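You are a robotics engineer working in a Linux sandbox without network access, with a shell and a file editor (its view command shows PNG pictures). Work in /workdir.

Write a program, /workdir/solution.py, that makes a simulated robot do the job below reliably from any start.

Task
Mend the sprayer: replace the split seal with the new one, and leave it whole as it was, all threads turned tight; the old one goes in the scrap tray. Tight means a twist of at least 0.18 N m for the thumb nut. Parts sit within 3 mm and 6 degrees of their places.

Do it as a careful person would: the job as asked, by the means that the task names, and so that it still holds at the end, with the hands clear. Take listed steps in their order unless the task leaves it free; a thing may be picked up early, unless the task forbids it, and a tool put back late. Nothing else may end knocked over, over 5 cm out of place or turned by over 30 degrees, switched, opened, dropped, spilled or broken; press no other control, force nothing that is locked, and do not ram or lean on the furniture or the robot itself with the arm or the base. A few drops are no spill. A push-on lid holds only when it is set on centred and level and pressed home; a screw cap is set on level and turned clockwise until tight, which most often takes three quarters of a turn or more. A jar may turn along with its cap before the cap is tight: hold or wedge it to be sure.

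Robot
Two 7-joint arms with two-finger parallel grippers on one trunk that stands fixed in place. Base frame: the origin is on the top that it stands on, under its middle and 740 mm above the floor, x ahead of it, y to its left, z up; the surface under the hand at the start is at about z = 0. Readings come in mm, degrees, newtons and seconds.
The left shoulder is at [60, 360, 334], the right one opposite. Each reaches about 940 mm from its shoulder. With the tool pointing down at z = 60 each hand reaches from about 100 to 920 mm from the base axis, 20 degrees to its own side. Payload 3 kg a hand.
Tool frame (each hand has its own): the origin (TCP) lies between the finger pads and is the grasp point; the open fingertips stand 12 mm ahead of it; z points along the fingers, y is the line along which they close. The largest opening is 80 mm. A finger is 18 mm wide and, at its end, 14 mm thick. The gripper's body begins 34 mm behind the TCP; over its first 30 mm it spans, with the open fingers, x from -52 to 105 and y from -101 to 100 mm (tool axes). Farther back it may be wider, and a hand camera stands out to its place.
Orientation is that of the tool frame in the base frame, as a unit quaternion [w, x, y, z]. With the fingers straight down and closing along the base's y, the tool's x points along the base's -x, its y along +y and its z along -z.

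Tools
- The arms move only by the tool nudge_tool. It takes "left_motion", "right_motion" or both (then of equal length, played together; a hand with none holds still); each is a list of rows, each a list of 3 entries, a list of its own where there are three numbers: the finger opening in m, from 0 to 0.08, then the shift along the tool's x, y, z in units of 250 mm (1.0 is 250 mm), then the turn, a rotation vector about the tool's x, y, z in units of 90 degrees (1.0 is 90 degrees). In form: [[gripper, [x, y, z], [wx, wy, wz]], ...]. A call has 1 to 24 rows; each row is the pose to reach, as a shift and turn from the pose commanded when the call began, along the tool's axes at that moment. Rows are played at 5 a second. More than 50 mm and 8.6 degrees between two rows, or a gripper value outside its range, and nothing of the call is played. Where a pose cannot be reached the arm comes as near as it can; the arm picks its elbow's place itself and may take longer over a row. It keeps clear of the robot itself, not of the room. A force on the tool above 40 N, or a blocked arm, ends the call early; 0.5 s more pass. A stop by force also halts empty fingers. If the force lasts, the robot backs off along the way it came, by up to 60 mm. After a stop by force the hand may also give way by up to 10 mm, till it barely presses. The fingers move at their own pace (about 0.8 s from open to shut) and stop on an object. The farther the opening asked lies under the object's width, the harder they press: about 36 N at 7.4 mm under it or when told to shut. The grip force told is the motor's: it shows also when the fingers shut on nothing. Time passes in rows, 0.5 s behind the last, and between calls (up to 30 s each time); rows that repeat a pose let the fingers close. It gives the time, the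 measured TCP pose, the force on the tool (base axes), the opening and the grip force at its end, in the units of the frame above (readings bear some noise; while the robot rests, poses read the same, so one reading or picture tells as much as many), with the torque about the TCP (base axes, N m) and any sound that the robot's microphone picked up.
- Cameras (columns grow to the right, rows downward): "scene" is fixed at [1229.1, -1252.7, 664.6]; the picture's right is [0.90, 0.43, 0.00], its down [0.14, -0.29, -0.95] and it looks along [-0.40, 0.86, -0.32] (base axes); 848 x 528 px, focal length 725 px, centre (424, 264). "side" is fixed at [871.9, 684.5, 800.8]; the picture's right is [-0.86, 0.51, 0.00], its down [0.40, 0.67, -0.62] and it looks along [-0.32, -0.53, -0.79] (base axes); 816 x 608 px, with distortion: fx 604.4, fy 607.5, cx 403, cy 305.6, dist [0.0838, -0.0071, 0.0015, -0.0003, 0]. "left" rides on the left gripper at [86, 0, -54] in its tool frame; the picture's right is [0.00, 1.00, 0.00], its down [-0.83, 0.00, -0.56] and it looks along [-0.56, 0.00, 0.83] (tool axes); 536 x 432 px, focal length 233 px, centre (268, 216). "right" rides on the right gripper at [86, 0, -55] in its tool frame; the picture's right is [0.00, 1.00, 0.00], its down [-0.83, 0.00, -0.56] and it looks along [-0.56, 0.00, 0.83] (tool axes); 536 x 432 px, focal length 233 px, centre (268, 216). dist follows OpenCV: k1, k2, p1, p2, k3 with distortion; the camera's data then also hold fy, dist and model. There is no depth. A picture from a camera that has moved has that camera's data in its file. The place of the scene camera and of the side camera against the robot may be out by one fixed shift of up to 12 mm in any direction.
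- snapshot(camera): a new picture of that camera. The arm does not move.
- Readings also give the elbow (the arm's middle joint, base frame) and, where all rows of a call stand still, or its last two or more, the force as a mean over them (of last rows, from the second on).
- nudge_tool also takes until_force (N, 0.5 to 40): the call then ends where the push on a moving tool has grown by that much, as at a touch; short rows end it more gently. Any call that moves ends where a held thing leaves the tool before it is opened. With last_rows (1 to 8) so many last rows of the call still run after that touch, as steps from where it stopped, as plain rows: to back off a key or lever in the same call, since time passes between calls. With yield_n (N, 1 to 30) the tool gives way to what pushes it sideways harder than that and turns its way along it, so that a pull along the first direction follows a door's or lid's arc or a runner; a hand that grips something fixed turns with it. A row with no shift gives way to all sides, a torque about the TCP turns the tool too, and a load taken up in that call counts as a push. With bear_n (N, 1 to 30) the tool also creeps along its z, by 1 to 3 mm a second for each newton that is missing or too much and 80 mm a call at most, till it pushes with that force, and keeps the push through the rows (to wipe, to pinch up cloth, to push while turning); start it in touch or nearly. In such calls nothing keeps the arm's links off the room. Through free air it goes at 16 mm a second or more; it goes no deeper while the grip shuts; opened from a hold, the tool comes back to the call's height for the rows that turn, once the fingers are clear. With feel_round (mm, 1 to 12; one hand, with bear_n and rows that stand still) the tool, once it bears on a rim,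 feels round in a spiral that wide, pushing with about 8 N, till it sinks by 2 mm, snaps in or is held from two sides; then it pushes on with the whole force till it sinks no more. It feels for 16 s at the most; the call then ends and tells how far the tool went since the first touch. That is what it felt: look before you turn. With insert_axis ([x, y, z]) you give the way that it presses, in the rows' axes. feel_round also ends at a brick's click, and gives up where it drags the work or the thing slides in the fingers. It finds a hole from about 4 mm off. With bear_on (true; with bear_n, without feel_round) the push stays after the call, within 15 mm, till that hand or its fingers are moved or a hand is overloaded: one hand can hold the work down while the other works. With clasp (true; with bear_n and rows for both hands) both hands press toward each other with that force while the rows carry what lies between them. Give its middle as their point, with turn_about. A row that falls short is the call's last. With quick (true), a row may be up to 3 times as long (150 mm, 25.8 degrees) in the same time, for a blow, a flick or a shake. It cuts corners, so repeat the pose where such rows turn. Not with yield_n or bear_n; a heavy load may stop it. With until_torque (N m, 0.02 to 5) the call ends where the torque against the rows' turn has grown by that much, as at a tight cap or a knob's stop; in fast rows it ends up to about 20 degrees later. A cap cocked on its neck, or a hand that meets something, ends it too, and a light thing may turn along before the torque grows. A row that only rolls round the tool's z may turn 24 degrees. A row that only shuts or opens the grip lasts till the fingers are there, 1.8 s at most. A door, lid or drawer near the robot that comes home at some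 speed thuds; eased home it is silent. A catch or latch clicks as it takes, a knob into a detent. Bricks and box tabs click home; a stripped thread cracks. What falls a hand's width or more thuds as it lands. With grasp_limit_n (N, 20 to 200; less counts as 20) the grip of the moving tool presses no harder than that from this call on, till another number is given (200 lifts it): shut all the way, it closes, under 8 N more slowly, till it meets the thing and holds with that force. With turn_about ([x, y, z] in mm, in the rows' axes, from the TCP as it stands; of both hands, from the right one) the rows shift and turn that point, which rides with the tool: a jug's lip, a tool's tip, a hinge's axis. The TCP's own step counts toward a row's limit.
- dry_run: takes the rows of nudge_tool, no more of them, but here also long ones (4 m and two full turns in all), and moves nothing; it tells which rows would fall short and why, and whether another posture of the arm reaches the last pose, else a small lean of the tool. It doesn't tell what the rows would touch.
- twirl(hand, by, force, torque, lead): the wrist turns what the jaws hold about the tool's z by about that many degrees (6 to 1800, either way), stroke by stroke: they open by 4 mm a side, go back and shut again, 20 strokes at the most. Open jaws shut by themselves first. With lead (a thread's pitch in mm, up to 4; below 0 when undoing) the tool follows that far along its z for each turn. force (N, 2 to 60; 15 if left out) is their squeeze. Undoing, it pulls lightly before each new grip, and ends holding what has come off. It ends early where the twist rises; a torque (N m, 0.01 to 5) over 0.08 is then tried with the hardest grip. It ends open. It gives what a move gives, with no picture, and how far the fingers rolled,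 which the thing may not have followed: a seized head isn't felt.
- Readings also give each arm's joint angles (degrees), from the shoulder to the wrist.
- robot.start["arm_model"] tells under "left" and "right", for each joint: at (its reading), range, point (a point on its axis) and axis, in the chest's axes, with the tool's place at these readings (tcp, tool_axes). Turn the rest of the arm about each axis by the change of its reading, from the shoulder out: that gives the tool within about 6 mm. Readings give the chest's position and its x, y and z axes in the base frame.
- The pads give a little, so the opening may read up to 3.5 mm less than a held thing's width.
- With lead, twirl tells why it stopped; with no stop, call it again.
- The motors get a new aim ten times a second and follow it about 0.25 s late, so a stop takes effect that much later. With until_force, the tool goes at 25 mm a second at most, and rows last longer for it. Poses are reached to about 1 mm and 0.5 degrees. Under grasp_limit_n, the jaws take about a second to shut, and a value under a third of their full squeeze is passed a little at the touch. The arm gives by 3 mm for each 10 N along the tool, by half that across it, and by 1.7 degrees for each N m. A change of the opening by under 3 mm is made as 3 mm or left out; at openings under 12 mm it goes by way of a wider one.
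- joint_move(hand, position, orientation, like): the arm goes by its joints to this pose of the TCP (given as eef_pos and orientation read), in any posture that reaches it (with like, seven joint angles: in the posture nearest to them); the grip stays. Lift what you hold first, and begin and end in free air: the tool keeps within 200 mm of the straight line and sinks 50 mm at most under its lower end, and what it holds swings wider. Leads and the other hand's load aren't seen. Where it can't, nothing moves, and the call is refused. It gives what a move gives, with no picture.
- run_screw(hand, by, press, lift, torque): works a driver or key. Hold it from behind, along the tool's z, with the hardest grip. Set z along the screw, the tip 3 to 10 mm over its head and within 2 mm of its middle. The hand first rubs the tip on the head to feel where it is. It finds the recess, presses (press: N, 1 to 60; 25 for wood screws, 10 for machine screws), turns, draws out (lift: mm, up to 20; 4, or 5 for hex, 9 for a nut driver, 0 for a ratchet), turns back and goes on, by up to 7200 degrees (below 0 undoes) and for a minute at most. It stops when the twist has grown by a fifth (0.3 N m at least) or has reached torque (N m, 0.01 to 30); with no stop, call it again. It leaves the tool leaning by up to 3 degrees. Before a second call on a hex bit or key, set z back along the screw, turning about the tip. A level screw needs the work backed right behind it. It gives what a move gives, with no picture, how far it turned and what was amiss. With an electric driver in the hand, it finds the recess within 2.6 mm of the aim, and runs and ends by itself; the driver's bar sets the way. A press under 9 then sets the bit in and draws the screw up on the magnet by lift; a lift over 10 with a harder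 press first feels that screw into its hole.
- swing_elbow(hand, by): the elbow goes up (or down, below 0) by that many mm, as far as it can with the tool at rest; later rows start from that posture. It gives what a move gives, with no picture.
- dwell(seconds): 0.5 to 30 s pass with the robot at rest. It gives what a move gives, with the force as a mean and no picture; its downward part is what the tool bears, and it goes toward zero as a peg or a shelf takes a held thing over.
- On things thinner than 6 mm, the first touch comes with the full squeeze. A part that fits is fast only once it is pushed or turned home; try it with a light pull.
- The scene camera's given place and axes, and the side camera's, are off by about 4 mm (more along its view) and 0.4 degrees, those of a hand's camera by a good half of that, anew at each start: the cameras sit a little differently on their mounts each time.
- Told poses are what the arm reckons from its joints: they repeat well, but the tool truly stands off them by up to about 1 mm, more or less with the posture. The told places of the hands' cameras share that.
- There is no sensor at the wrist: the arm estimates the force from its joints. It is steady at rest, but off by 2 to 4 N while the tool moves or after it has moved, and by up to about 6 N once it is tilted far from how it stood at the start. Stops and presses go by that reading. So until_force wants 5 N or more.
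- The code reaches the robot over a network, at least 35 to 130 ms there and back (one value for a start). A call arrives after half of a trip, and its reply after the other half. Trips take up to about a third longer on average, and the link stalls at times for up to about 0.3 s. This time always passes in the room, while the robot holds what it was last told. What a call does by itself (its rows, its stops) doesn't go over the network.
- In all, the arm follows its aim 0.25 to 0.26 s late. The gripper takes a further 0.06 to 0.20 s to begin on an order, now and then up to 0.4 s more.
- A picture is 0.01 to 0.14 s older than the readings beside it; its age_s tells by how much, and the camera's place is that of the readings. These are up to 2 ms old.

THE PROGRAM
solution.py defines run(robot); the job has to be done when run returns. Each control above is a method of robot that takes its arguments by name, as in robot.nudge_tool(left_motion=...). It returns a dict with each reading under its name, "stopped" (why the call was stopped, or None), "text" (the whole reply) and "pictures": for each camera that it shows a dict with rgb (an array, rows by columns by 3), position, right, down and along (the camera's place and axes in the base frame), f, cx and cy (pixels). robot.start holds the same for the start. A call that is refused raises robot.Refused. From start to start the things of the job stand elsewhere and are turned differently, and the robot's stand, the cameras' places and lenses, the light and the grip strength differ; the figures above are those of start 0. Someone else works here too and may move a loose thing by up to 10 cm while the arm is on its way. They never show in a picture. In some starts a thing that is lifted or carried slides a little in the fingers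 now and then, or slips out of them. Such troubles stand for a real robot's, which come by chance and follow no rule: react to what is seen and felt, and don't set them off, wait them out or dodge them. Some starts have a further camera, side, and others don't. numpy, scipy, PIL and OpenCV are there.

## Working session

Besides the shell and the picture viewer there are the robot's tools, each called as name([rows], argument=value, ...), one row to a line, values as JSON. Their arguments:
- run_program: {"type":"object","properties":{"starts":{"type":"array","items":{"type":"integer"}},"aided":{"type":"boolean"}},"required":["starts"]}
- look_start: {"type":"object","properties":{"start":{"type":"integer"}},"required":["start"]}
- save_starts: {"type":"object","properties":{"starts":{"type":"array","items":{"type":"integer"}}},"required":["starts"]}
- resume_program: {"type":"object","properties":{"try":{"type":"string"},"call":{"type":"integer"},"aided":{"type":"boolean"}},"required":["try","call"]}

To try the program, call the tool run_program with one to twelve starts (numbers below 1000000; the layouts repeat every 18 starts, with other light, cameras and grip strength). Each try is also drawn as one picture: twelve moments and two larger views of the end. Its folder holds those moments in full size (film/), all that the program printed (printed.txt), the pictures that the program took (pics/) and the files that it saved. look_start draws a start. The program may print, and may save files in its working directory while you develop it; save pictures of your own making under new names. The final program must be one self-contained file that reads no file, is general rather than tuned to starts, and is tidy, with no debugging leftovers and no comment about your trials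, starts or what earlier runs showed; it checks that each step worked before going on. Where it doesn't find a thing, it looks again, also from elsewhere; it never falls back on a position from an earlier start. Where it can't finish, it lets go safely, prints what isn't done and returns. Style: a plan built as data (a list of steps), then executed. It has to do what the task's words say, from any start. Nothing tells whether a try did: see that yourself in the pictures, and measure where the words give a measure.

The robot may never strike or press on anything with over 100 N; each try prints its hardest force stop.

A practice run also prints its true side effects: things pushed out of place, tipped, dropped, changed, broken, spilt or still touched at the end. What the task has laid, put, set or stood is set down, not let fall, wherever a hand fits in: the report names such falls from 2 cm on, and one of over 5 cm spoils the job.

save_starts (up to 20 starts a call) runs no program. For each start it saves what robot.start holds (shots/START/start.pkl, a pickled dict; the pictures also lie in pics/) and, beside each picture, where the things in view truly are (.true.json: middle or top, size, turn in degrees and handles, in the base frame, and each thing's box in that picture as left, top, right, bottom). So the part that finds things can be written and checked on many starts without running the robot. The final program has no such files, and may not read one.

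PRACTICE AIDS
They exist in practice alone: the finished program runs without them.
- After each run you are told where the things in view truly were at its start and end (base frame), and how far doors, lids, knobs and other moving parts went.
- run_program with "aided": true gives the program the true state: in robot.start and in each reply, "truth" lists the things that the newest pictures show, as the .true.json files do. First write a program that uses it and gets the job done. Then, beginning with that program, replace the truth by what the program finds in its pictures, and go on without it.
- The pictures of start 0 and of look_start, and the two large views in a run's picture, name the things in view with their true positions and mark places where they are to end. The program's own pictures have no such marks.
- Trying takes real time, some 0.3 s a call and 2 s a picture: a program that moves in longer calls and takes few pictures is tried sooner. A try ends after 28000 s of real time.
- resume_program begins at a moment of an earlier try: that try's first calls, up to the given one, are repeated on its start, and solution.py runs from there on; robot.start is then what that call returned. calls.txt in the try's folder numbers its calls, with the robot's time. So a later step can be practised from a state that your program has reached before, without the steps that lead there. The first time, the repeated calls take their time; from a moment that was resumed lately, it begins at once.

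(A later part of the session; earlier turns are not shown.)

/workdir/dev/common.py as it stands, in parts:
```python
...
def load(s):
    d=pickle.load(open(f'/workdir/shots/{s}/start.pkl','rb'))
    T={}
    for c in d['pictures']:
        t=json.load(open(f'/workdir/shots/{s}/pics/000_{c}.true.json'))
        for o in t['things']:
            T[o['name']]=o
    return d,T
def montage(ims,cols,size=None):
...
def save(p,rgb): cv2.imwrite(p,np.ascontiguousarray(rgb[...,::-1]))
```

View /workdir/out/m.png

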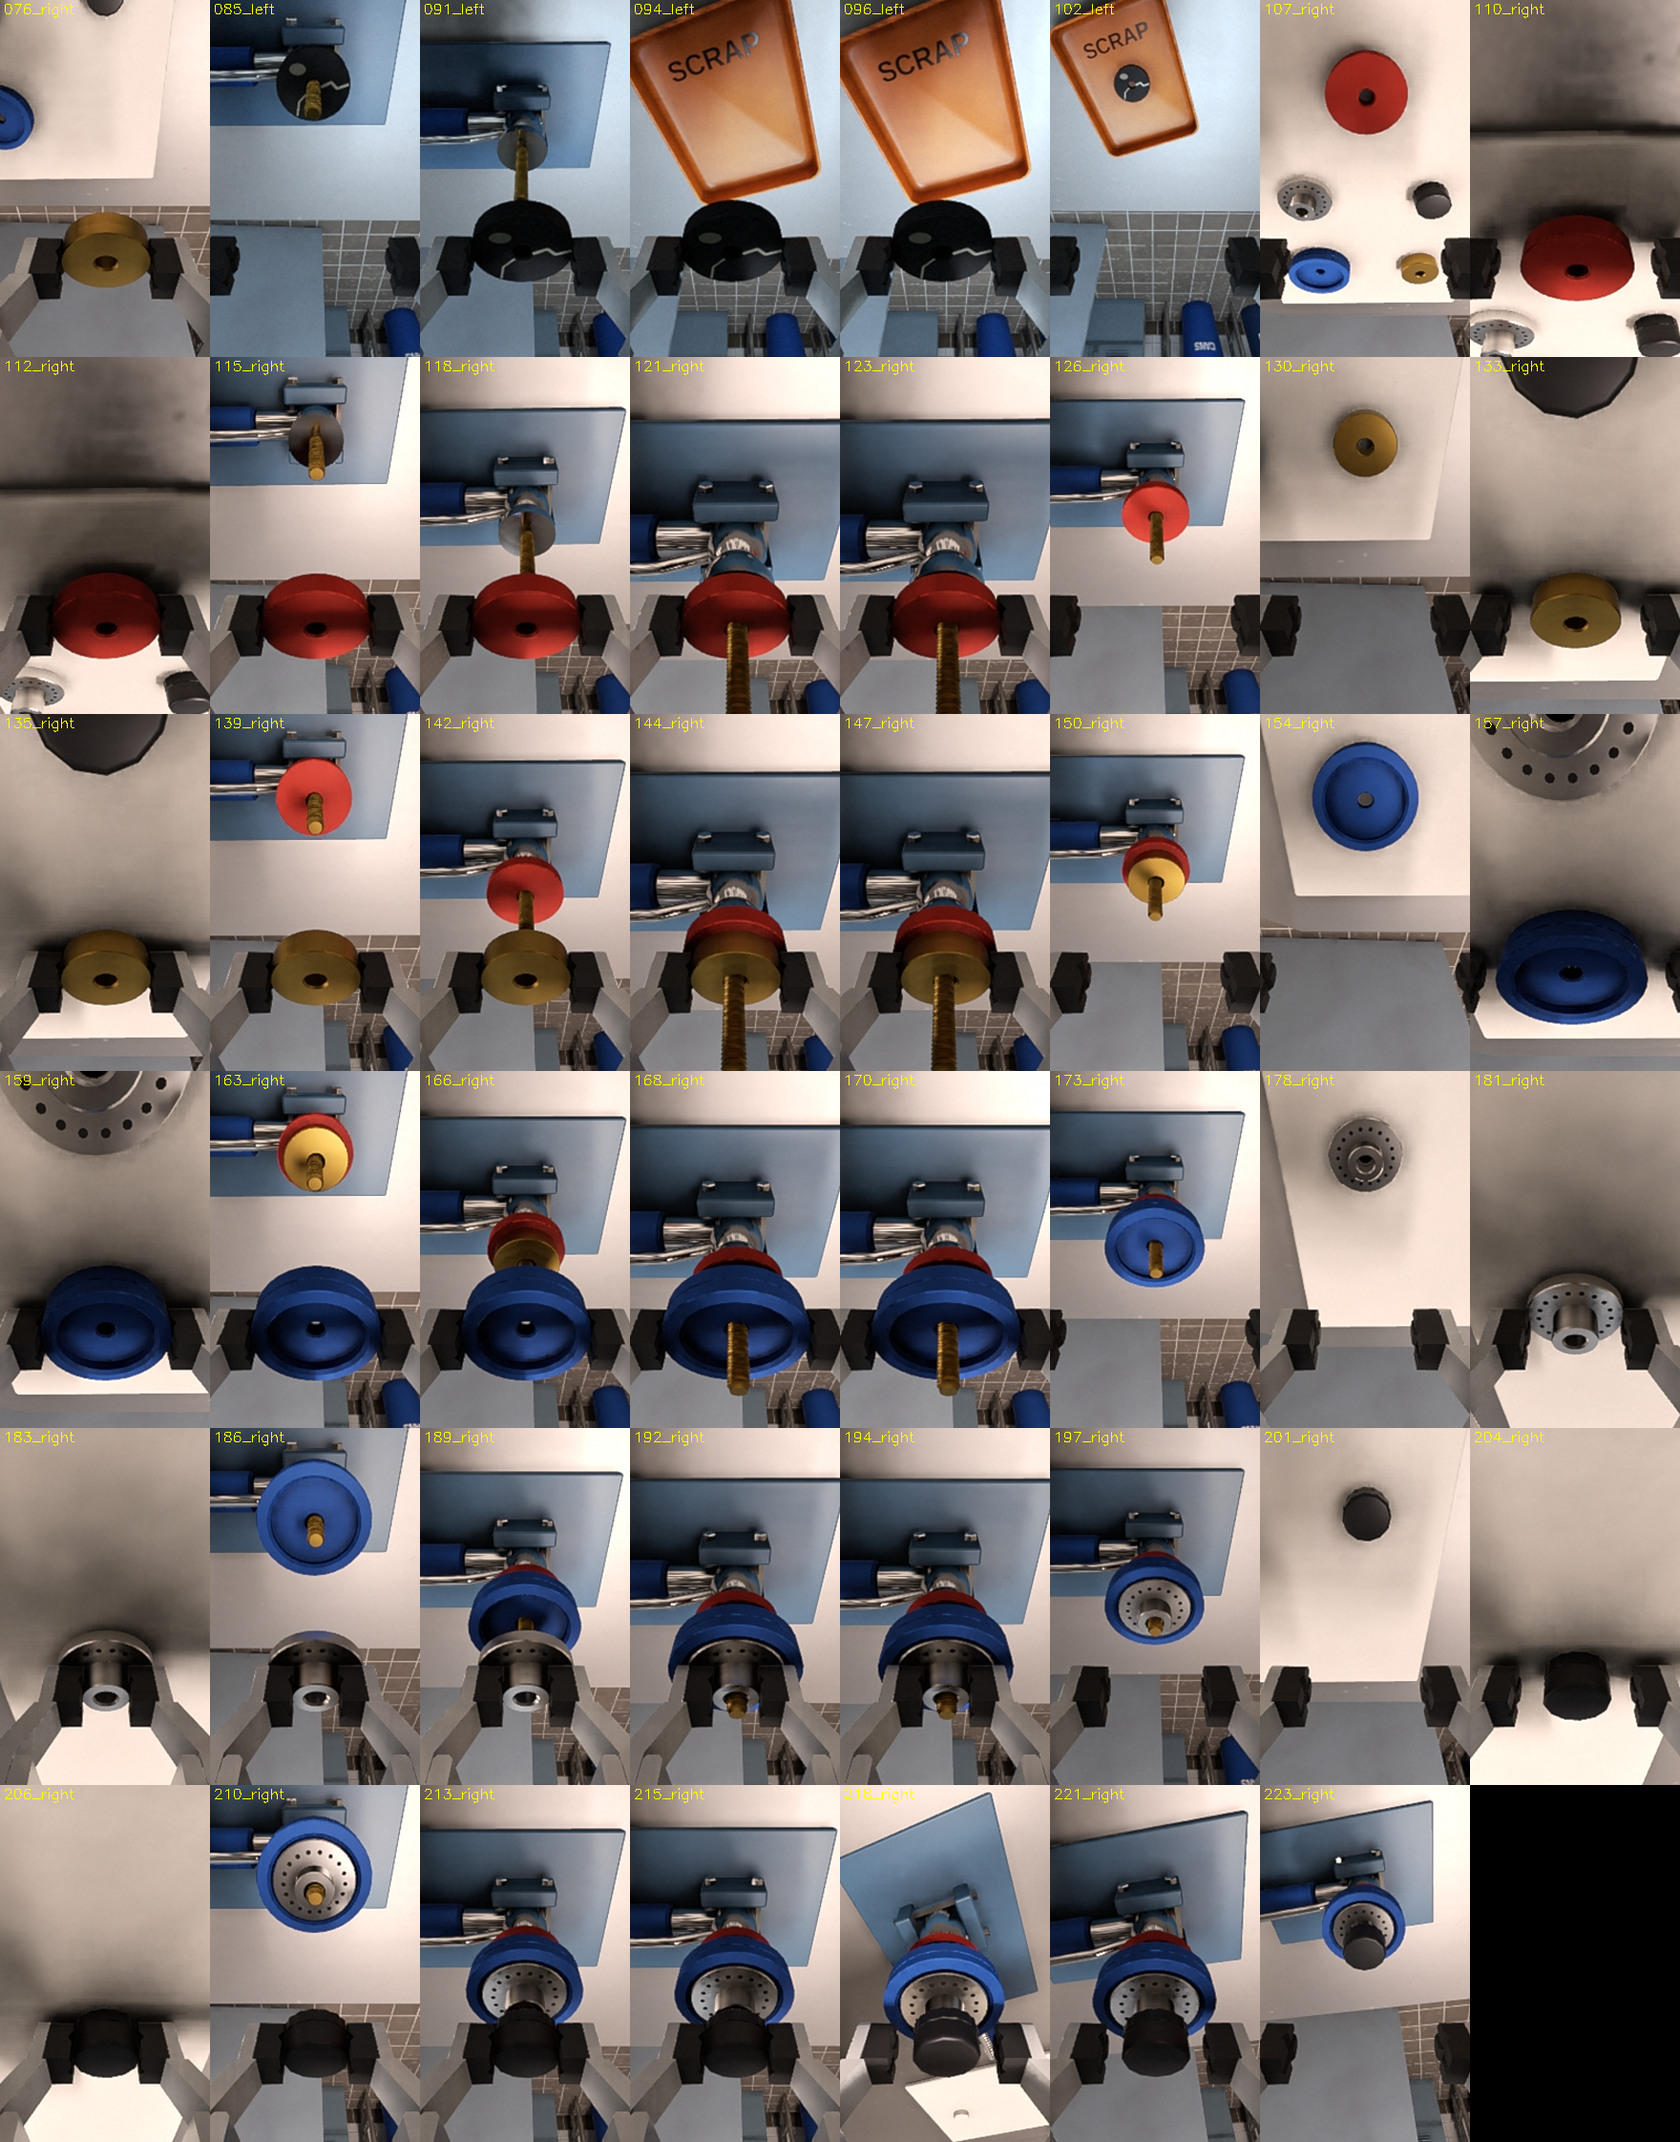

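```bash
cd /workdir && cat > dev/v0.py <<'E'
import numpy as np, cv2, json, glob
from scipy.spatial.transform import Rotation
def rot(v): return Rotation.from_rotvec(v,degrees=True).as_matrix()
def loadpic(f):
    d=json.load(open(f[:-4]+'.json')); d['rgb']=np.ascontiguousarray(cv2.imread(f)[...,::-1]); return d
def pic(run,n): return loadpic(glob.glob(f'/workdir/runs/{run}/pics/{n:03d}_*.png')[0])
class View:
    def __init__(s,p,err=np.zeros(6)):
        s.rgb=p['rgb']; s.img=cv2.GaussianBlur(p['rgb'].astype(np.float32),(0,0),0.7)
        s.axes=np.array([p['right'],p['down'],p['along']],float); s.place=np.array(p['position'],float)
        s.f=p['f']; s.c=np.array([p['cx'],p['cy']])-0.5; s.err=err
    def eye(s,err=None):
        err=s.err if err is None else err
        return s.place+err[:3]@s.axes
    def project(s,P,err=None):
        err=s.err if err is None else err
        q=(P-s.eye(err))@s.axes.T@rot(err[3:])
        return s.c+s.f*q[...,:2]/q[...,2:]
    def sample(s,px,img=None):
        img=s.img if img is None else img
        p=px.reshape(-1,px.shape[-2],2).astype(np.float32)
        return cv2.remap(img,p,None,cv2.INTER_CUBIC,borderMode=cv2.BORDER_REPLICATE).reshape(px.shape[:-1]+(-1,))
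def outline(drums,marks,eye,spacing=2.0):
    P=[];T=[];K=[]
    circles=[(r,z) for r,z0,z1 in drums for z in (z0,z1)]+list(marks)
    for k,(r,z) in enumerate(circles):
        a=np.linspace(0,2*np.pi,max(16,int(2*np.pi*r/spacing)),endpoint=False)
        P.append(np.c_[r*np.cos(a),r*np.sin(a),0*a+z]); T.append(np.c_[-np.sin(a),np.cos(a),0*a]); K.append(0*a+k)
    d=np.hypot(*eye[:2]); az=np.arctan2(eye[1],eye[0])
    for k,(r,z0,z1) in enumerate(drums):
        if d>2*r:
            z=np.arange(z0+1,z1,spacing*.7)
            for a in az+np.array([-1,1])*np.arccos(r/d):
                P.append(np.c_[0*z+r*np.cos(a),0*z+r*np.sin(a),z]); T.append(np.tile([0,0,1.],(len(z),1))); K.append(0*z-1-k)
    P=np.vstack(P);T=np.vstack(T);K=np.concatenate(K)
    ok=np.ones(len(P),bool); ray=eye-P; rs=np.hypot(P[:,0],P[:,1])
    for r,z0,z1 in drums:
        lo=np.maximum((z0-P[:,2])/ray[:,2],0); hi=(z1-P[:,2])/ray[:,2]
        t=np.clip(-(P[:,:2]*ray[:,:2]).sum(1)/(ray[:,:2]**2).sum(1),lo,hi)
        near=np.linalg.norm(P[:,:2]+t[:,None]*ray[:,:2],axis=1)
        sunk=(rs<r-.1)&(P[:,2]>z0+.1)
        ok&=~((hi>1e-4)&(near<r-.05)&~sunk)
    return P[ok],T[ok],K[ok]
def edges(v,px,n,reach):
    t=np.arange(-reach-1,reach+1.01,.5)
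    prof=v.sample(px[:,None]+t[None,:,None]*n[:,None])
    g=np.linalg.norm(prof[:,2:]-prof[:,:-2],axis=2); t=t[1:-1]
    peak=(g[:,1:-1]>=g[:,2:])&(g[:,1:-1]>g[:,:-2])
    sc=peak*np.sqrt(g[:,1:-1])*np.exp(-.5*(t[1:-1]/reach)**2)
    i=sc.argmax(1)+1; k=np.arange(len(px)); a,b,c=g[k,i-1],g[k,i],g[k,i+1]
    off=t[i]+.5*np.clip(.5*(a-c)/np.minimum(a-2*b+c,-1e-6),-.5,.5)
    return off,np.where(sc.max(1)>0,b,0)
def solve(model,x0,sig,reaches=(6,4,3,2,2,1.5,1.5)):
    """model(x)-> list of (view, px, px2)"""
    x=np.array(x0,float); sig=np.array(sig,float); free=np.flatnonzero(sig>0)
    for reach in reaches:
        m=model(x); N=[];O=[];G=[]
        for v,px,px2 in m:
            t=px2-px; n=np.c_[t[:,1],-t[:,0]]/np.linalg.norm(t,axis=1)[:,None]
            o,g=edges(v,px,n,reach); N.append(n);O.append(o);G.append(g)
        N=np.vstack(N);O=np.concatenate(O);G=np.concatenate(G); base=np.vstack([a[1] for a in m])
        J=np.array([((np.vstack([a[1] for a in model(x+.01*np.eye(len(x))[k])])-base)*N).sum(1)/.01 for k in free]).T
        dx=np.zeros(len(free))
        for _ in range(4):
            r=O-J@dx; w=(G**2/(G**2+10**2))/(1+(r/(.3*reach))**2)**2/ .7**2
            dx=np.linalg.solve(J.T@(w[:,None]*J)+np.diag(sig[free]**-2),J.T@(w*O)+(np.array(x0)-x)[free]/sig[free]**2)
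        x[free]+=dx
    r=O-J@dx
    return x,r,G,np.sqrt(np.diag(np.linalg.inv(J.T@(w[:,None]*J)+np.diag(sig[free]**-2))))
def draw(v,px,r=None,S=4,half=70):
    c=px.mean(0).astype(int); M=np.float32([[S,0,S*(half-c[0])],[0,S,S*(half-c[1])]])
    im=cv2.warpAffine(v.rgb,M,(2*half*S,2*half*S),flags=cv2.INTER_CUBIC)
    for k,p in enumerate(px):
        q=S*(p+half-c); cv2.circle(im,(int(round(q[0])),int(round(q[1]))),1,(0,255,0) if r is None or r[k] else (255,0,255),-1)
    return im
E
cat > dev/t1.py <<'E'
import sys; sys.path.insert(0,'/workdir/dev')
from v0 import *; from common import montage,save,load
drums=[(29,95,108),(9.5,106,119),(13.5,119,134)]; marks=[(22.5,108)]
for s in (2,3,4,5):
    fs=sorted(glob.glob(f'/workdir/runs/009_start{s}/pics/*_right.png'))[1:6 if s==3 else 5]
    vs=[View(loadpic(f)) for f in fs]; c=np.array(load(s)[1]['thumb nut']['centre'][:2]+[0])
    outs=[outline(drums,marks,v.eye()-c) for v in vs]
    def model(x):
        b=np.array([x[0],x[1],0]); e=x[2:8]
        return [(v,v.project(P+b,e),v.project(P+b+.1*T,e)) for v,(P,T,K) in zip(vs,outs)]
    x,r,G,sd=solve(model,[c[0],c[1],0,0,0,0,0,0],[5,5,3,3,3,.3,.3,.3])
    print(s,c,np.round(x,2),np.round(sd,2),np.median(abs(r)))
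    K=np.concatenate([o[2] for o in outs])
    print({int(k):round(float(np.median(r[K==k])),2) for k in np.unique(K)})
    if s==3:
        ok=(abs(r)<.8)&(G>6); ims=[];i=0
        for v,px,_ in model(x): ims.append(draw(v,px,ok[i:i+len(px)])); i+=len(px)
        save('/workdir/out/m.png',montage(ims,3)); np.save('/workdir/out/cal3.npy',x)
E
python dev/t1.py
```

```text
2 [514.  -6.   0.] [ 5.1367e+02 -5.7200e+00 -4.8000e-01 -3.0000e-01  3.5000e-01  5.0000e-02
  2.7000e-01 -2.3000e-01] [0.04 0.04 0.3  0.26 0.12 0.11 0.13 0.07] 0.437102543315106
{-3: -0.17, -1: -0.17, 0: 0.17, 1: -0.05, 2: 0.95, 4: 0.3, 5: 0.28, 6: -0.03}
3 [ 534. -104.    0.] [ 5.3338e+02 -1.0412e+02 -2.8000e-01 -1.8500e+00 -2.2000e+00 -1.0000e-02
  3.0000e-02 -1.6000e-01] [0.03 0.03 0.31 0.26 0.11 0.11 0.13 0.07] 0.4820081952872784
{-3: 0.08, -1: -0.03, 0: 0.39, 1: -0.05, 2: 0.37, 4: 0.16, 5: 0.46, 6: -0.15}
4 [542.  87.   0.] [ 5.4131e+02  8.6260e+01 -1.5500e+00  3.2000e-01 -2.5700e+00 -6.5000e-01
  9.0000e-02 -0.0000e+00] [0.05 0.06 0.33 0.31 0.14 0.13 0.14 0.08] 0.6573398613748623
{-3: -0.1, -1: -0.15, 0: 0.21, 1: 0.0, 2: -0.2, 4: -0.15, 5: -0.22, 6: -1.12}
5 [557. 145.   0.] [ 5.5694e+02  1.4561e+02 -2.1000e-01  1.9000e-01 -2.3800e+00 -2.0000e-02
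  1.5000e-01  3.0000e-02] [0.04 0.05 0.33 0.29 0.14 0.12 0.14 0.08] 0.6035033937844347
{-3: -0.22, -1: -0.04, 0: 0.28, 1: -0.14, 2: 0.29, 4: 0.23, 5: 0.14, 6: -1.6}
```

View /workdir/out/m.png

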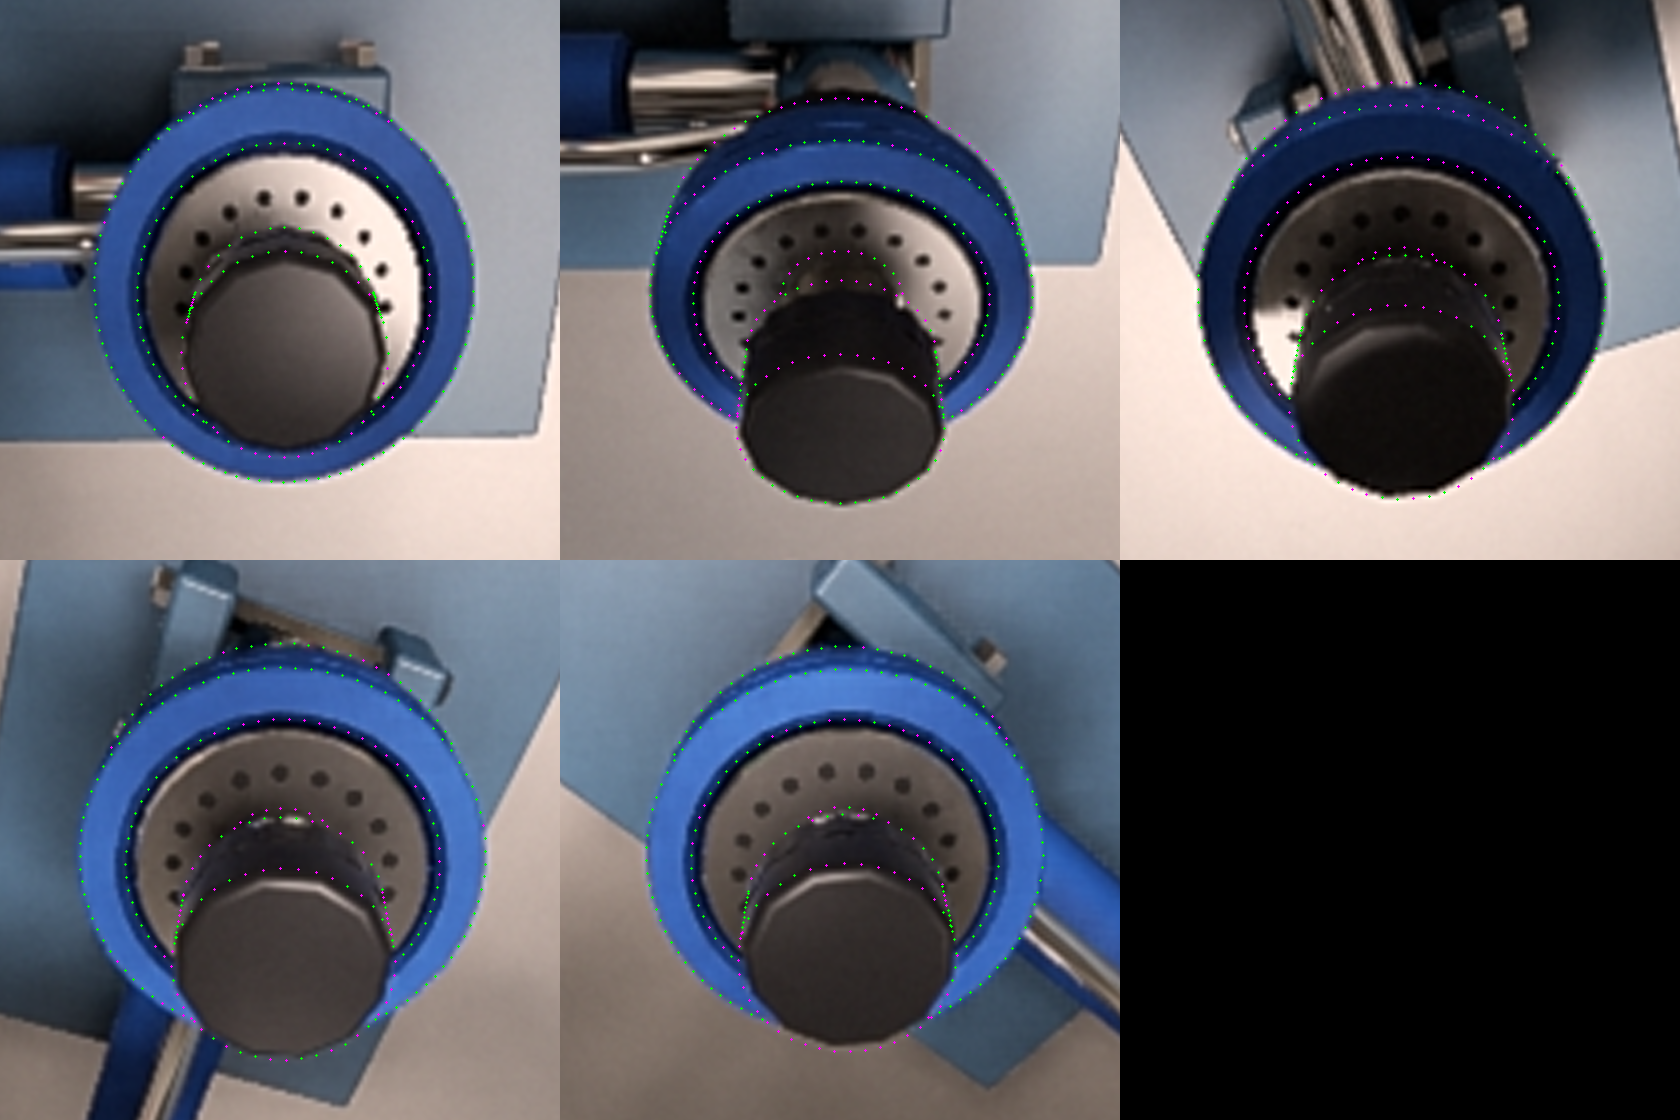

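```bash
cd /workdir && cat > dev/t2.py <<'E'
import sys; sys.path.insert(0,'/workdir/dev')
from v0 import *; from common import montage,save,load
ims=[]
for n,c,h in ((35,(268,140),60),(197,(265,175),60),(181,(265,290),60),(178,(265,140),60),(126,(265,180),60),(118,(265,190),60),(133,(265,300),60),(157,(265,300),80),(163,(265,300),80),(58,(268,310),80),(204,(265,300),60),(206,(265,300),60)):
    im=pic('009_start3',n)['rgb'][c[1]-h:c[1]+h,c[0]-h:c[0]+h]
    im=(255*(im/255.)**.75).astype(np.uint8)
    ims.append(cv2.resize(im,(420,420),interpolation=cv2.INTER_CUBIC))
save('/workdir/out/m.png',montage(ims,4))
E
python dev/t2.py
```

```text
(no output)
```

View /workdir/out/m.png

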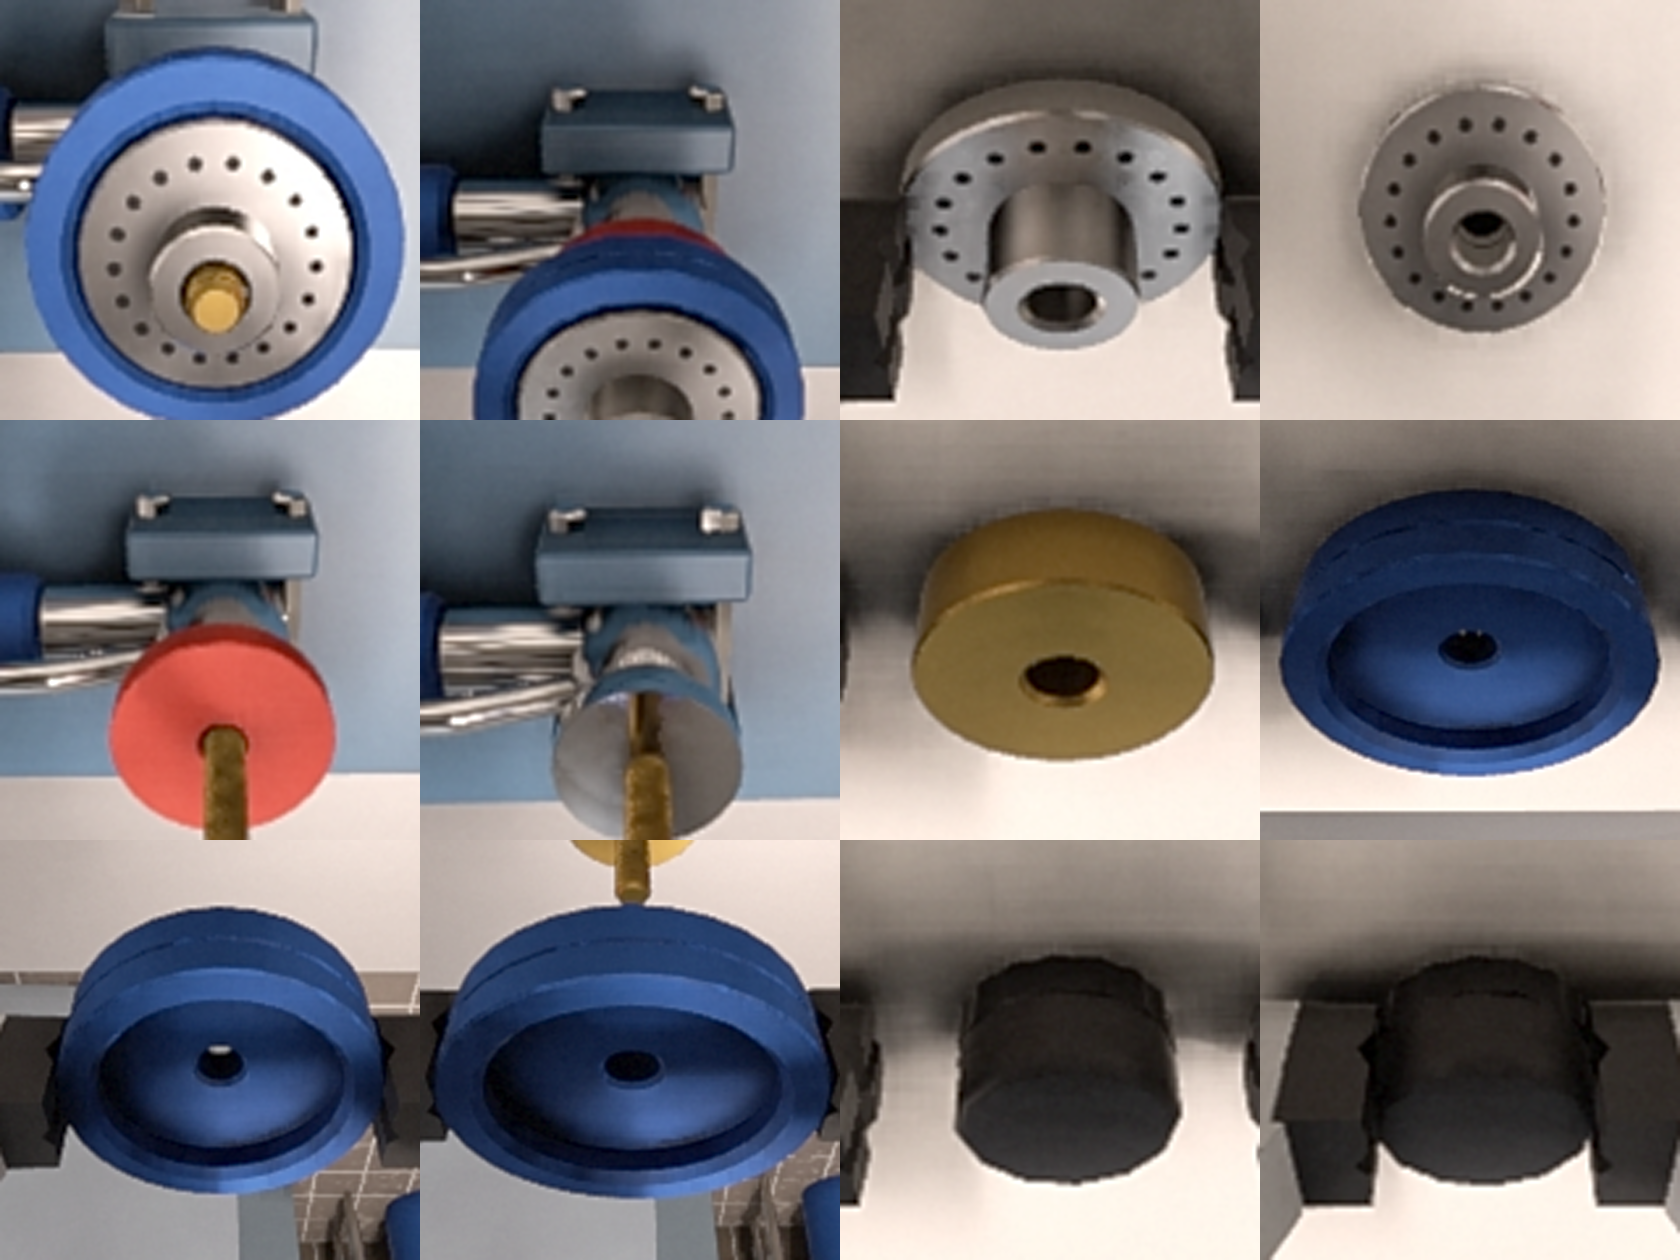

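```bash
cd /workdir && cat > dev/t3.py <<'E'
import sys; sys.path.insert(0,'/workdir/dev')
from v0 import *; from common import montage,save,load
np.set_printoptions(suppress=True,linewidth=200)
x=np.load('/workdir/out/cal3.npy'); err=x[2:]; c=np.array([x[0],x[1],0])
def rz(ns,drums,marks,rr,zz,xy=None,name=''):
    vs=[View(pic('009_start3',n),err) for n in ns]; c0=c if xy is None else np.array(xy)
    outs=[outline(drums,marks,v.eye()-c0) for v in vs]
    def model(x):
        b=np.array([x[0],x[1],c0[2]]); return [(v,v.project(P+b),v.project(P+b+.1*T)) for v,(P,T,K) in zip(vs,outs)]
    x,r,G,sd=solve(model,c0[:2],[5,5]); b=np.array([x[0],x[1],c0[2]]); print(name,np.round(x,2))
    a=np.linspace(0,2*np.pi,90,endpoint=False)
    R,Z=np.meshgrid(np.arange(*rr,.1),np.arange(*zz,.1)); S=0
    for v in vs:
        g=np.sqrt((cv2.Sobel(v.img,-1,1,0)**2+cv2.Sobel(v.img,-1,0,1)**2).sum(2))/8
        P=np.stack([R[...,None]*np.cos(a),R[...,None]*np.sin(a),Z[...,None]+0*a],-1)+b
        px=v.project(P.reshape(-1,90,3)); S=S+np.sqrt(np.maximum(np.concatenate([v.sample(px[i:i+20000],g) for i in range(0,len(px),20000)]),0)).mean(1).reshape(R.shape)
    from scipy.ndimage import maximum_filter
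    m=(S==maximum_filter(S,9)); o=np.argsort(-S[m])[:7]
    print('  peaks',[(round(float(R[m][i]),1),round(float(Z[m][i]),1),round(float(S[m][i])/len(vs),1)) for i in o])
    im=cv2.applyColorMap((255*(S-S.min())/(S.max()-S.min())).astype(np.uint8)[::-1],cv2.COLORMAP_JET)[...,::-1]
    return np.ascontiguousarray(im)
ims=[rz([26,35],[(29,95,108),(9.5,106,119),(4,119,125)],[(23,108)],(0,32),(92,128),name='face'),
rz([197,210],[(29,95,108),(9.5,106,119),(4,119,125)],[(23,108)],(0,32),(92,128),name='face2'),
rz([51,173,186],[(29,95,108),(4,102,125)],[(23,108)],(0,32),(92,128),name='bumper'),
rz([58,67],[(18,84,95),(4,95,125)],[],(0,32),(72,128),name='diff'),
rz([150,163],[(18,84,95),(4,95,125)],[],(0,32),(72,128),name='diff2'),
rz([126,139,142],[(22.5,75,84),(4,84,125)],[],(0,32),(72,128),name='seal'),
rz([115,118],[(4,75,125)],[],(0,32),(62,128),name='bare'),
rz([4,7,9,12,14],[(29,95,108),(13.5,119,134)],[(23,108)],(0,32),(92,138),name='full')]
save('/workdir/out/m.png',montage(ims,4))
E
python dev/t3.py; grep -a "truth" runs/009_start3/printed.txt | sed -n 1,200p | grep -av "tray\|board\|valve\|leaflet" | awk '{$1=$1};1' | uniq | tail -50 | cut -c1-100
```

```text
face [ 533.71 -103.82]
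  peaks [(21.0, 108.2, 8.5), (29.0, 108.2, 7.2), (5.3, 119.9, 6.9), (0.0, 106.2, 6.6), (0.5, 106.5, 6.6), (0.0, 105.2, 6.6), (3.0, 125.6, 6.4)]
face2 [ 533.26 -104.14]
  peaks [(21.0, 108.2, 8.2), (29.1, 108.1, 7.0), (5.3, 119.9, 6.9), (0.0, 108.1, 6.4), (0.7, 107.2, 6.3), (0.0, 113.8, 6.2), (3.1, 126.6, 6.0)]
bumper [ 533.46 -103.93]
  peaks [(3.1, 126.0, 7.3), (29.1, 107.9, 6.8), (0.0, 118.1, 6.1), (5.4, 103.5, 5.4), (4.8, 105.8, 5.3), (4.6, 101.0, 5.1), (4.3, 114.5, 4.7)]
diff [ 533.67 -104.06]
  peaks [(18.0, 95.0, 7.5), (0.0, 77.2, 6.7), (5.4, 95.9, 5.9), (23.3, 80.1, 5.7), (22.6, 84.3, 5.6), (4.2, 123.6, 5.5), (3.2, 126.1, 5.5)]
diff2 [ 533.47 -103.7 ]
  peaks [(18.0, 95.2, 7.0), (3.0, 125.9, 6.6), (5.5, 96.1, 6.6), (0.0, 77.1, 6.4), (4.3, 124.1, 5.7), (22.8, 83.9, 5.6), (1.0, 87.6, 5.6)]
seal [ 534.32 -103.98]
  peaks [(22.6, 83.8, 6.5), (4.5, 106.0, 5.1), (4.4, 109.3, 5.0), (5.4, 84.6, 5.0), (0.0, 76.9, 4.8), (3.2, 125.1, 4.7), (4.5, 99.0, 4.4)]
bare [ 532.97 -103.6 ]
  peaks [(17.5, 76.5, 5.8), (4.4, 102.9, 5.3), (4.3, 100.8, 5.3), (19.1, 70.8, 4.7), (0.0, 118.5, 4.4), (20.5, 67.3, 4.2), (3.0, 127.0, 4.1)]
full [ 533.41 -104.11]
  peaks [(29.0, 108.5, 6.2), (21.1, 108.1, 6.1), (12.7, 134.6, 5.9), (23.6, 109.3, 5.1), (22.1, 112.2, 4.9), (23.9, 117.9, 4.8), (24.9, 116.4, 4.6)]
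truth thumb nut [534.0, -104.0, 126.0] 91.0 0 [119.0, 134.0]
truth thumb nut [533.0, -104.0, 164.0] 6.0 1 [156.0, 172.0]
truth thumb nut [526.0, -381.0, 164.0] 6.0 1 [156.0, 172.0]
truth spray face [534.0, -104.0, 111.0] 91.0 0 [102.0, 119.0]
truth spray face [534.0, -105.0, 154.0] 91.0 0 [146.0, 163.0]
truth spray face [528.0, -477.0, 154.0] 91.0 0 [145.0, 162.0]
truth rubber bumper [534.0, -104.0, 102.0] 91.0 0 [95.0, 108.0]
truth rubber bumper [534.0, -104.0, 164.0] 91.0 0 [157.0, 170.0]
truth rubber bumper [618.0, -475.0, 163.0] 91.0 0 [156.0, 170.0]
truth brass diffuser [534.0, -104.0, 90.0] 91.0 0 [84.0, 95.0]
truth brass diffuser [534.0, -104.0, 156.0] 91.0 0 [151.0, 162.0]
truth brass diffuser [616.0, -380.0, 155.0] 91.0 0 [150.0, 161.0]
truth split seal [534.0, -104.0, 80.0] 91.0 0 [75.0, 84.0]
truth split seal [534.0, -103.0, 153.0] 91.0 1 [148.0, 158.0]
truth split seal [510.0, 201.0, 153.0] 91.0 1 [148.0, 158.0]
truth split seal [510.0, 200.0, 9.0] 91.0 0 [4.0, 13.0]
truth new seal [442.0, -430.0, 21.0] 91.0 0 [16.0, 25.0]
truth new seal [442.0, -430.0, 21.0] 90.0 1 [16.0, 26.0]
truth new seal [578.0, -104.0, 169.0] 91.0 1 [165.0, 174.0]
truth new seal [532.0, -105.0, 133.0] 90.0 1 [128.0, 138.0]
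truth new seal [534.0, -104.0, 85.0] 91.0 1 [81.0, 90.0]
truth new seal [534.0, -104.0, 80.0] 91.0 0 [75.0, 84.0]
truth brass diffuser [616.0, -378.0, 14.0] 91.0 0 [8.0, 19.0]
truth brass diffuser [579.0, -104.0, 167.0] 91.0 0 [162.0, 173.0]
truth brass diffuser [534.0, -104.0, 132.0] 91.0 0 [127.0, 138.0]
truth brass diffuser [534.0, -103.0, 90.0] 91.0 0 [84.0, 95.0]
truth rubber bumper [618.0, -474.0, 15.0] 91.0 0 [8.0, 21.0]
truth rubber bumper [618.0, -474.0, 14.0] 91.0 0 [8.0, 21.0]
truth rubber bumper [618.0, -473.0, 15.0] 91.0 0 [8.0, 21.0]
truth rubber bumper [579.0, -103.0, 168.0] 91.0 0 [162.0, 175.0]
truth rubber bumper [534.0, -104.0, 133.0] 91.0 1 [126.0, 140.0]
truth rubber bumper [534.0, -105.0, 102.0] 91.0 0 [95.0, 108.0]
truth rubber bumper [534.0, -104.0, 102.0] 91.0 0 [95.0, 108.0]
truth spray face [528.0, -477.0, 17.0] 91.0 0 [8.0, 25.0]
truth spray face [529.0, -477.0, 17.0] 91.0 0 [8.0, 25.0]
truth spray face [580.0, -104.0, 164.0] 91.0 0 [155.0, 173.0]
truth spray face [535.0, -104.0, 136.0] 91.0 0 [127.0, 144.0]
truth spray face [533.0, -104.0, 111.0] 91.0 1 [102.0, 119.0]
truth spray face [533.0, -104.0, 110.0] 91.0 0 [102.0, 119.0]
truth spray face [534.0, -104.0, 111.0] 91.0 0 [102.0, 119.0]
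truth thumb nut [526.0, -380.0, 16.0] 6.0 0 [8.0, 23.0]
truth thumb nut [526.0, -380.0, 16.0] 7.0 0 [8.0, 23.0]
truth thumb nut [579.0, -103.0, 168.0] 7.0 0 [161.0, 176.0]
truth thumb nut [534.0, -104.0, 134.0] 7.0 0 [127.0, 142.0]
truth thumb nut [534.0, -104.0, 131.0] 7.0 0 [124.0, 139.0]
truth thumb nut [534.0, -104.0, 128.0] 75.0 0 [120.0, 135.0]
truth thumb nut [534.0, -104.0, 126.0] -39.0 0 [119.0, 134.0]
```

View /workdir/out/m.png

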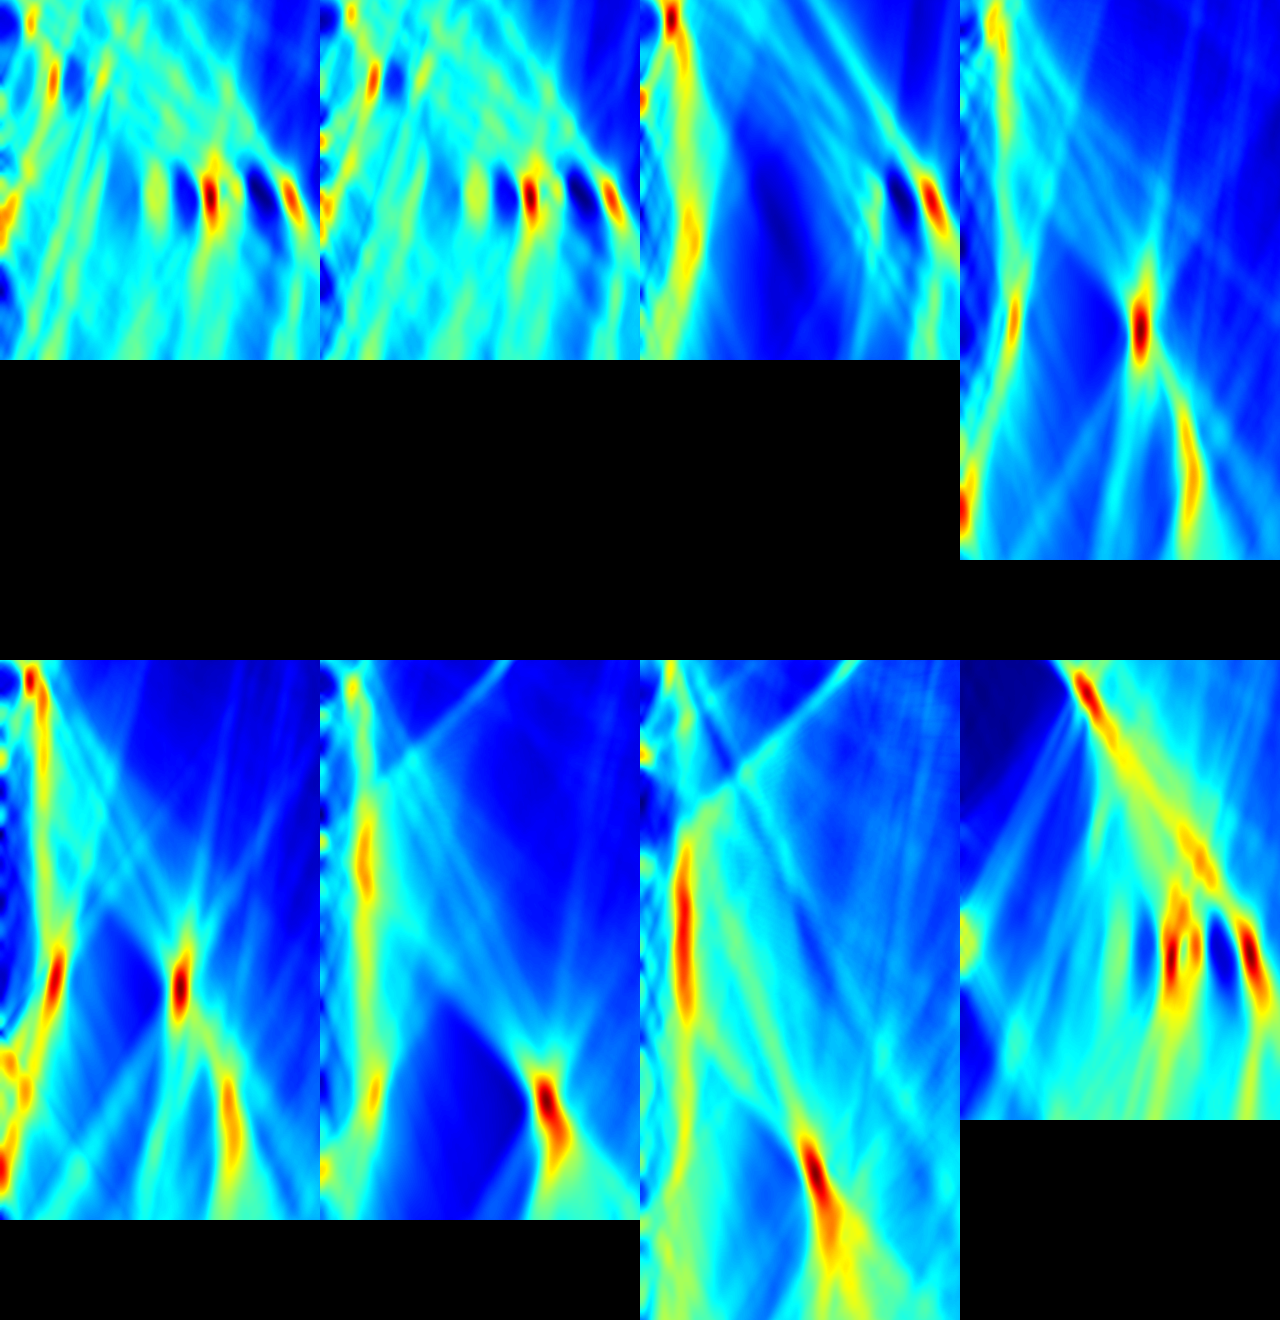

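```bash
cd /workdir && grep -a -n "|\|stroke" runs/009_start3/printed.txt | cut -c1-520 | sed 's/right_//g' | head -50; grep -a twirl runs/00[3-8]*/calls.txt | cut -c1-160 | head -20
```

```text
15:   | time_s: 91.7 | eef_pos: [534.0, -104.0, 131.1] | orientation: [0.0, 0.996, -0.084, 0.004] | wrist_force: [-1.4, 0.3, -0.5] | mean force: [-1.35, 0.25, -0.49] | moment: [0.02, 0.04, -0.03] | gripper_width: 41.0 | gripper_force: 0.0 | joint angles: [34.3, 16.7, -5.7, 130.1, 2.6, 32.9, -143.6] | fingers rolled: -991.0 | strokes: 7
17:   | time_s: 135.9 | eef_pos: [533.6, -103.8, 137.4] | orientation: [-0.001, 0.939, 0.345, 0.002] | wrist_force: [-1.6, 0.6, -1.3] | moment: [0.08, -0.12, 0.05] | gripper_width: 25.9 | gripper_force: 18.8 | joint angles: [2.2, 17.6, 25.6, 129.8, -13.2, 34.6, -182.7] | fingers rolled: -590.0 | strokes: 4 | stopped: it has come off its thread and is still held
108:   | time_s: 257.9 | eef_pos: [532.9, -104.6, 91.0] | orientation: [0.0, -0.002, 1.0, 0.002] | wrist_force: [-2.7, 0.1, 3.2] | mean force: [0.64, 1.52, 4.8] | moment: [0.06, -0.02, 0.15] | gripper_width: 42.2 | gripper_force: 33.7 | joint angles: [26.7, 21.9, 1.6, 129.7, -0.9, 28.3, 28.8] | right joints allow a turn about the tool's z of: [130.0, -280.0] | the right tool went since the first touch: [0.9, -0.4, 0.0] | stopped in row 3 (right hand): it sank and bear
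131:   | time_s: 286.2 | eef_pos: [534.0, -103.3, 97.4] | orientation: [0.002, -0.003, 1.0, 0.0] | wrist_force: [-1.6, -1.3, 1.1] | mean force: [-2.25, -0.2, 4.43] | moment: [-0.03, -0.06, -0.09] | gripper_width: 35.2 | gripper_force: 33.7 | joint angles: [24.8, 21.2, 3.4, 129.7, -2.7, 29.0, 29.9] | right joints allow a turn about the tool's z of: [130.0, -280.0] | the right tool went since the first touch: [-0.1, 1.1, 0.1] | stopped in row 3 (right hand): it sank and
154:   | time_s: 313.1 | eef_pos: [533.7, -104.6, 108.6] | orientation: [0.004, -0.005, 1.0, 0.002] | wrist_force: [-2.4, 1.1, -1.5] | mean force: [-2.27, -0.2, 4.97] | moment: [0.12, -0.34, 0.13] | gripper_width: 57.0 | gripper_force: 34.1 | joint angles: [22.3, 19.6, 5.7, 130.2, -3.6, 29.9, 30.2] | right joints allow a turn about the tool's z of: [130.0, -280.0] | the right tool went since the first touch: [-0.3, -0.9, 0.1] | stopped in row 3 (right hand): it sank a
177:   | time_s: 340.2 | eef_pos: [532.4, -104.1, 120.7] | orientation: [0.009, -0.004, 1.0, 0.004] | wrist_force: [0.2, 0.5, 0.3] | mean force: [-3.51, -0.14, 5.98] | moment: [0.11, -0.14, 0.06] | gripper_width: 18.2 | gripper_force: 33.8 | joint angles: [20.8, 17.8, 7.4, 130.9, -4.7, 30.5, 31.3] | right joints allow a turn about the tool's z of: [130.0, -280.0] | the right tool went since the first touch: [-1.4, -0.1, 0.0] | stopped in row 3 (right hand): it sank an
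200:   | time_s: 366.6 | eef_pos: [533.2, -103.7, 137.8] | orientation: [0.013, -0.006, 1.0, 0.004] | wrist_force: [-1.3, 2.8, -1.1] | mean force: [-0.62, 2.35, 6.98] | moment: [-0.1, -0.08, -0.25] | gripper_width: 25.6 | gripper_force: 34.1 | joint angles: [19.5, 15.6, 8.7, 131.0, -4.9, 32.1, 31.2] | right joints allow a turn about the tool's z of: [130.0, -280.0] | the right tool went since the first touch: [-0.1, -0.1, -0.1] | stopped in row 3 (right hand): it sank
203:   | time_s: 430.9 | eef_pos: [533.6, -103.6, 134.8] | orientation: [0.001, 0.82, 0.572, 0.016] | wrist_force: [-2.0, -0.3, -1.0] | mean force: [-1.92, -0.23, -0.98] | moment: [0.17, -0.16, 0.01] | gripper_width: 40.6 | gripper_force: 0.1 | joint angles: [74.8, 22.8, -45.1, 129.9, 28.3, 35.1, 119.0] | fingers rolled: 1010.0 | strokes: 7
206:   | time_s: 477.9 | eef_pos: [533.1, -103.6, 133.0] | orientation: [0.014, 0.076, 0.997, 0.002] | wrist_force: [-2.5, 0.2, 0.3] | mean force: [-2.48, 0.18, 0.36] | moment: [0.09, -0.25, -0.07] | gripper_width: 40.6 | gripper_force: 0.0 | joint angles: [46.9, 16.8, -17.8, 131.0, 8.3, 31.7, 31.5] | fingers rolled: 484.0 | strokes: 5 | stopped: the twist at the wrist rose to the torque asked for
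runs/004_start1/calls.txt:3 28.3 s twirl
runs/004_start1/calls.txt:5 61.6 s twirl
runs/004_start1/calls.txt:7 95.0 s twirl
runs/004_start1/calls.txt:9 128.7 s twirl
runs/004_start1/calls.txt:11 147.4 s twirl
runs/005_start1/calls.txt:3 28.3 s twirl
runs/005_start1/calls.txt:5 61.6 s twirl
runs/005_start1/calls.txt:7 95.0 s twirl
runs/005_start1/calls.txt:9 128.7 s twirl
runs/005_start1/calls.txt:11 147.4 s twirl
runs/006_start1/calls.txt:3 28.3 s twirl
runs/006_start1/calls.txt:5 61.6 s twirl
runs/006_start1/calls.txt:7 95.0 s twirl
runs/006_start1/calls.txt:9 128.7 s twirl
runs/006_start1/calls.txt:11 147.4 s twirl
runs/007_start1/calls.txt:3 28.3 s twirl
runs/007_start1/calls.txt:5 61.6 s twirl
runs/007_start1/calls.txt:7 95.0 s twirl
runs/007_start1/calls.txt:9 128.7 s twirl
runs/007_start1/calls.txt:11 147.4 s twirl
```

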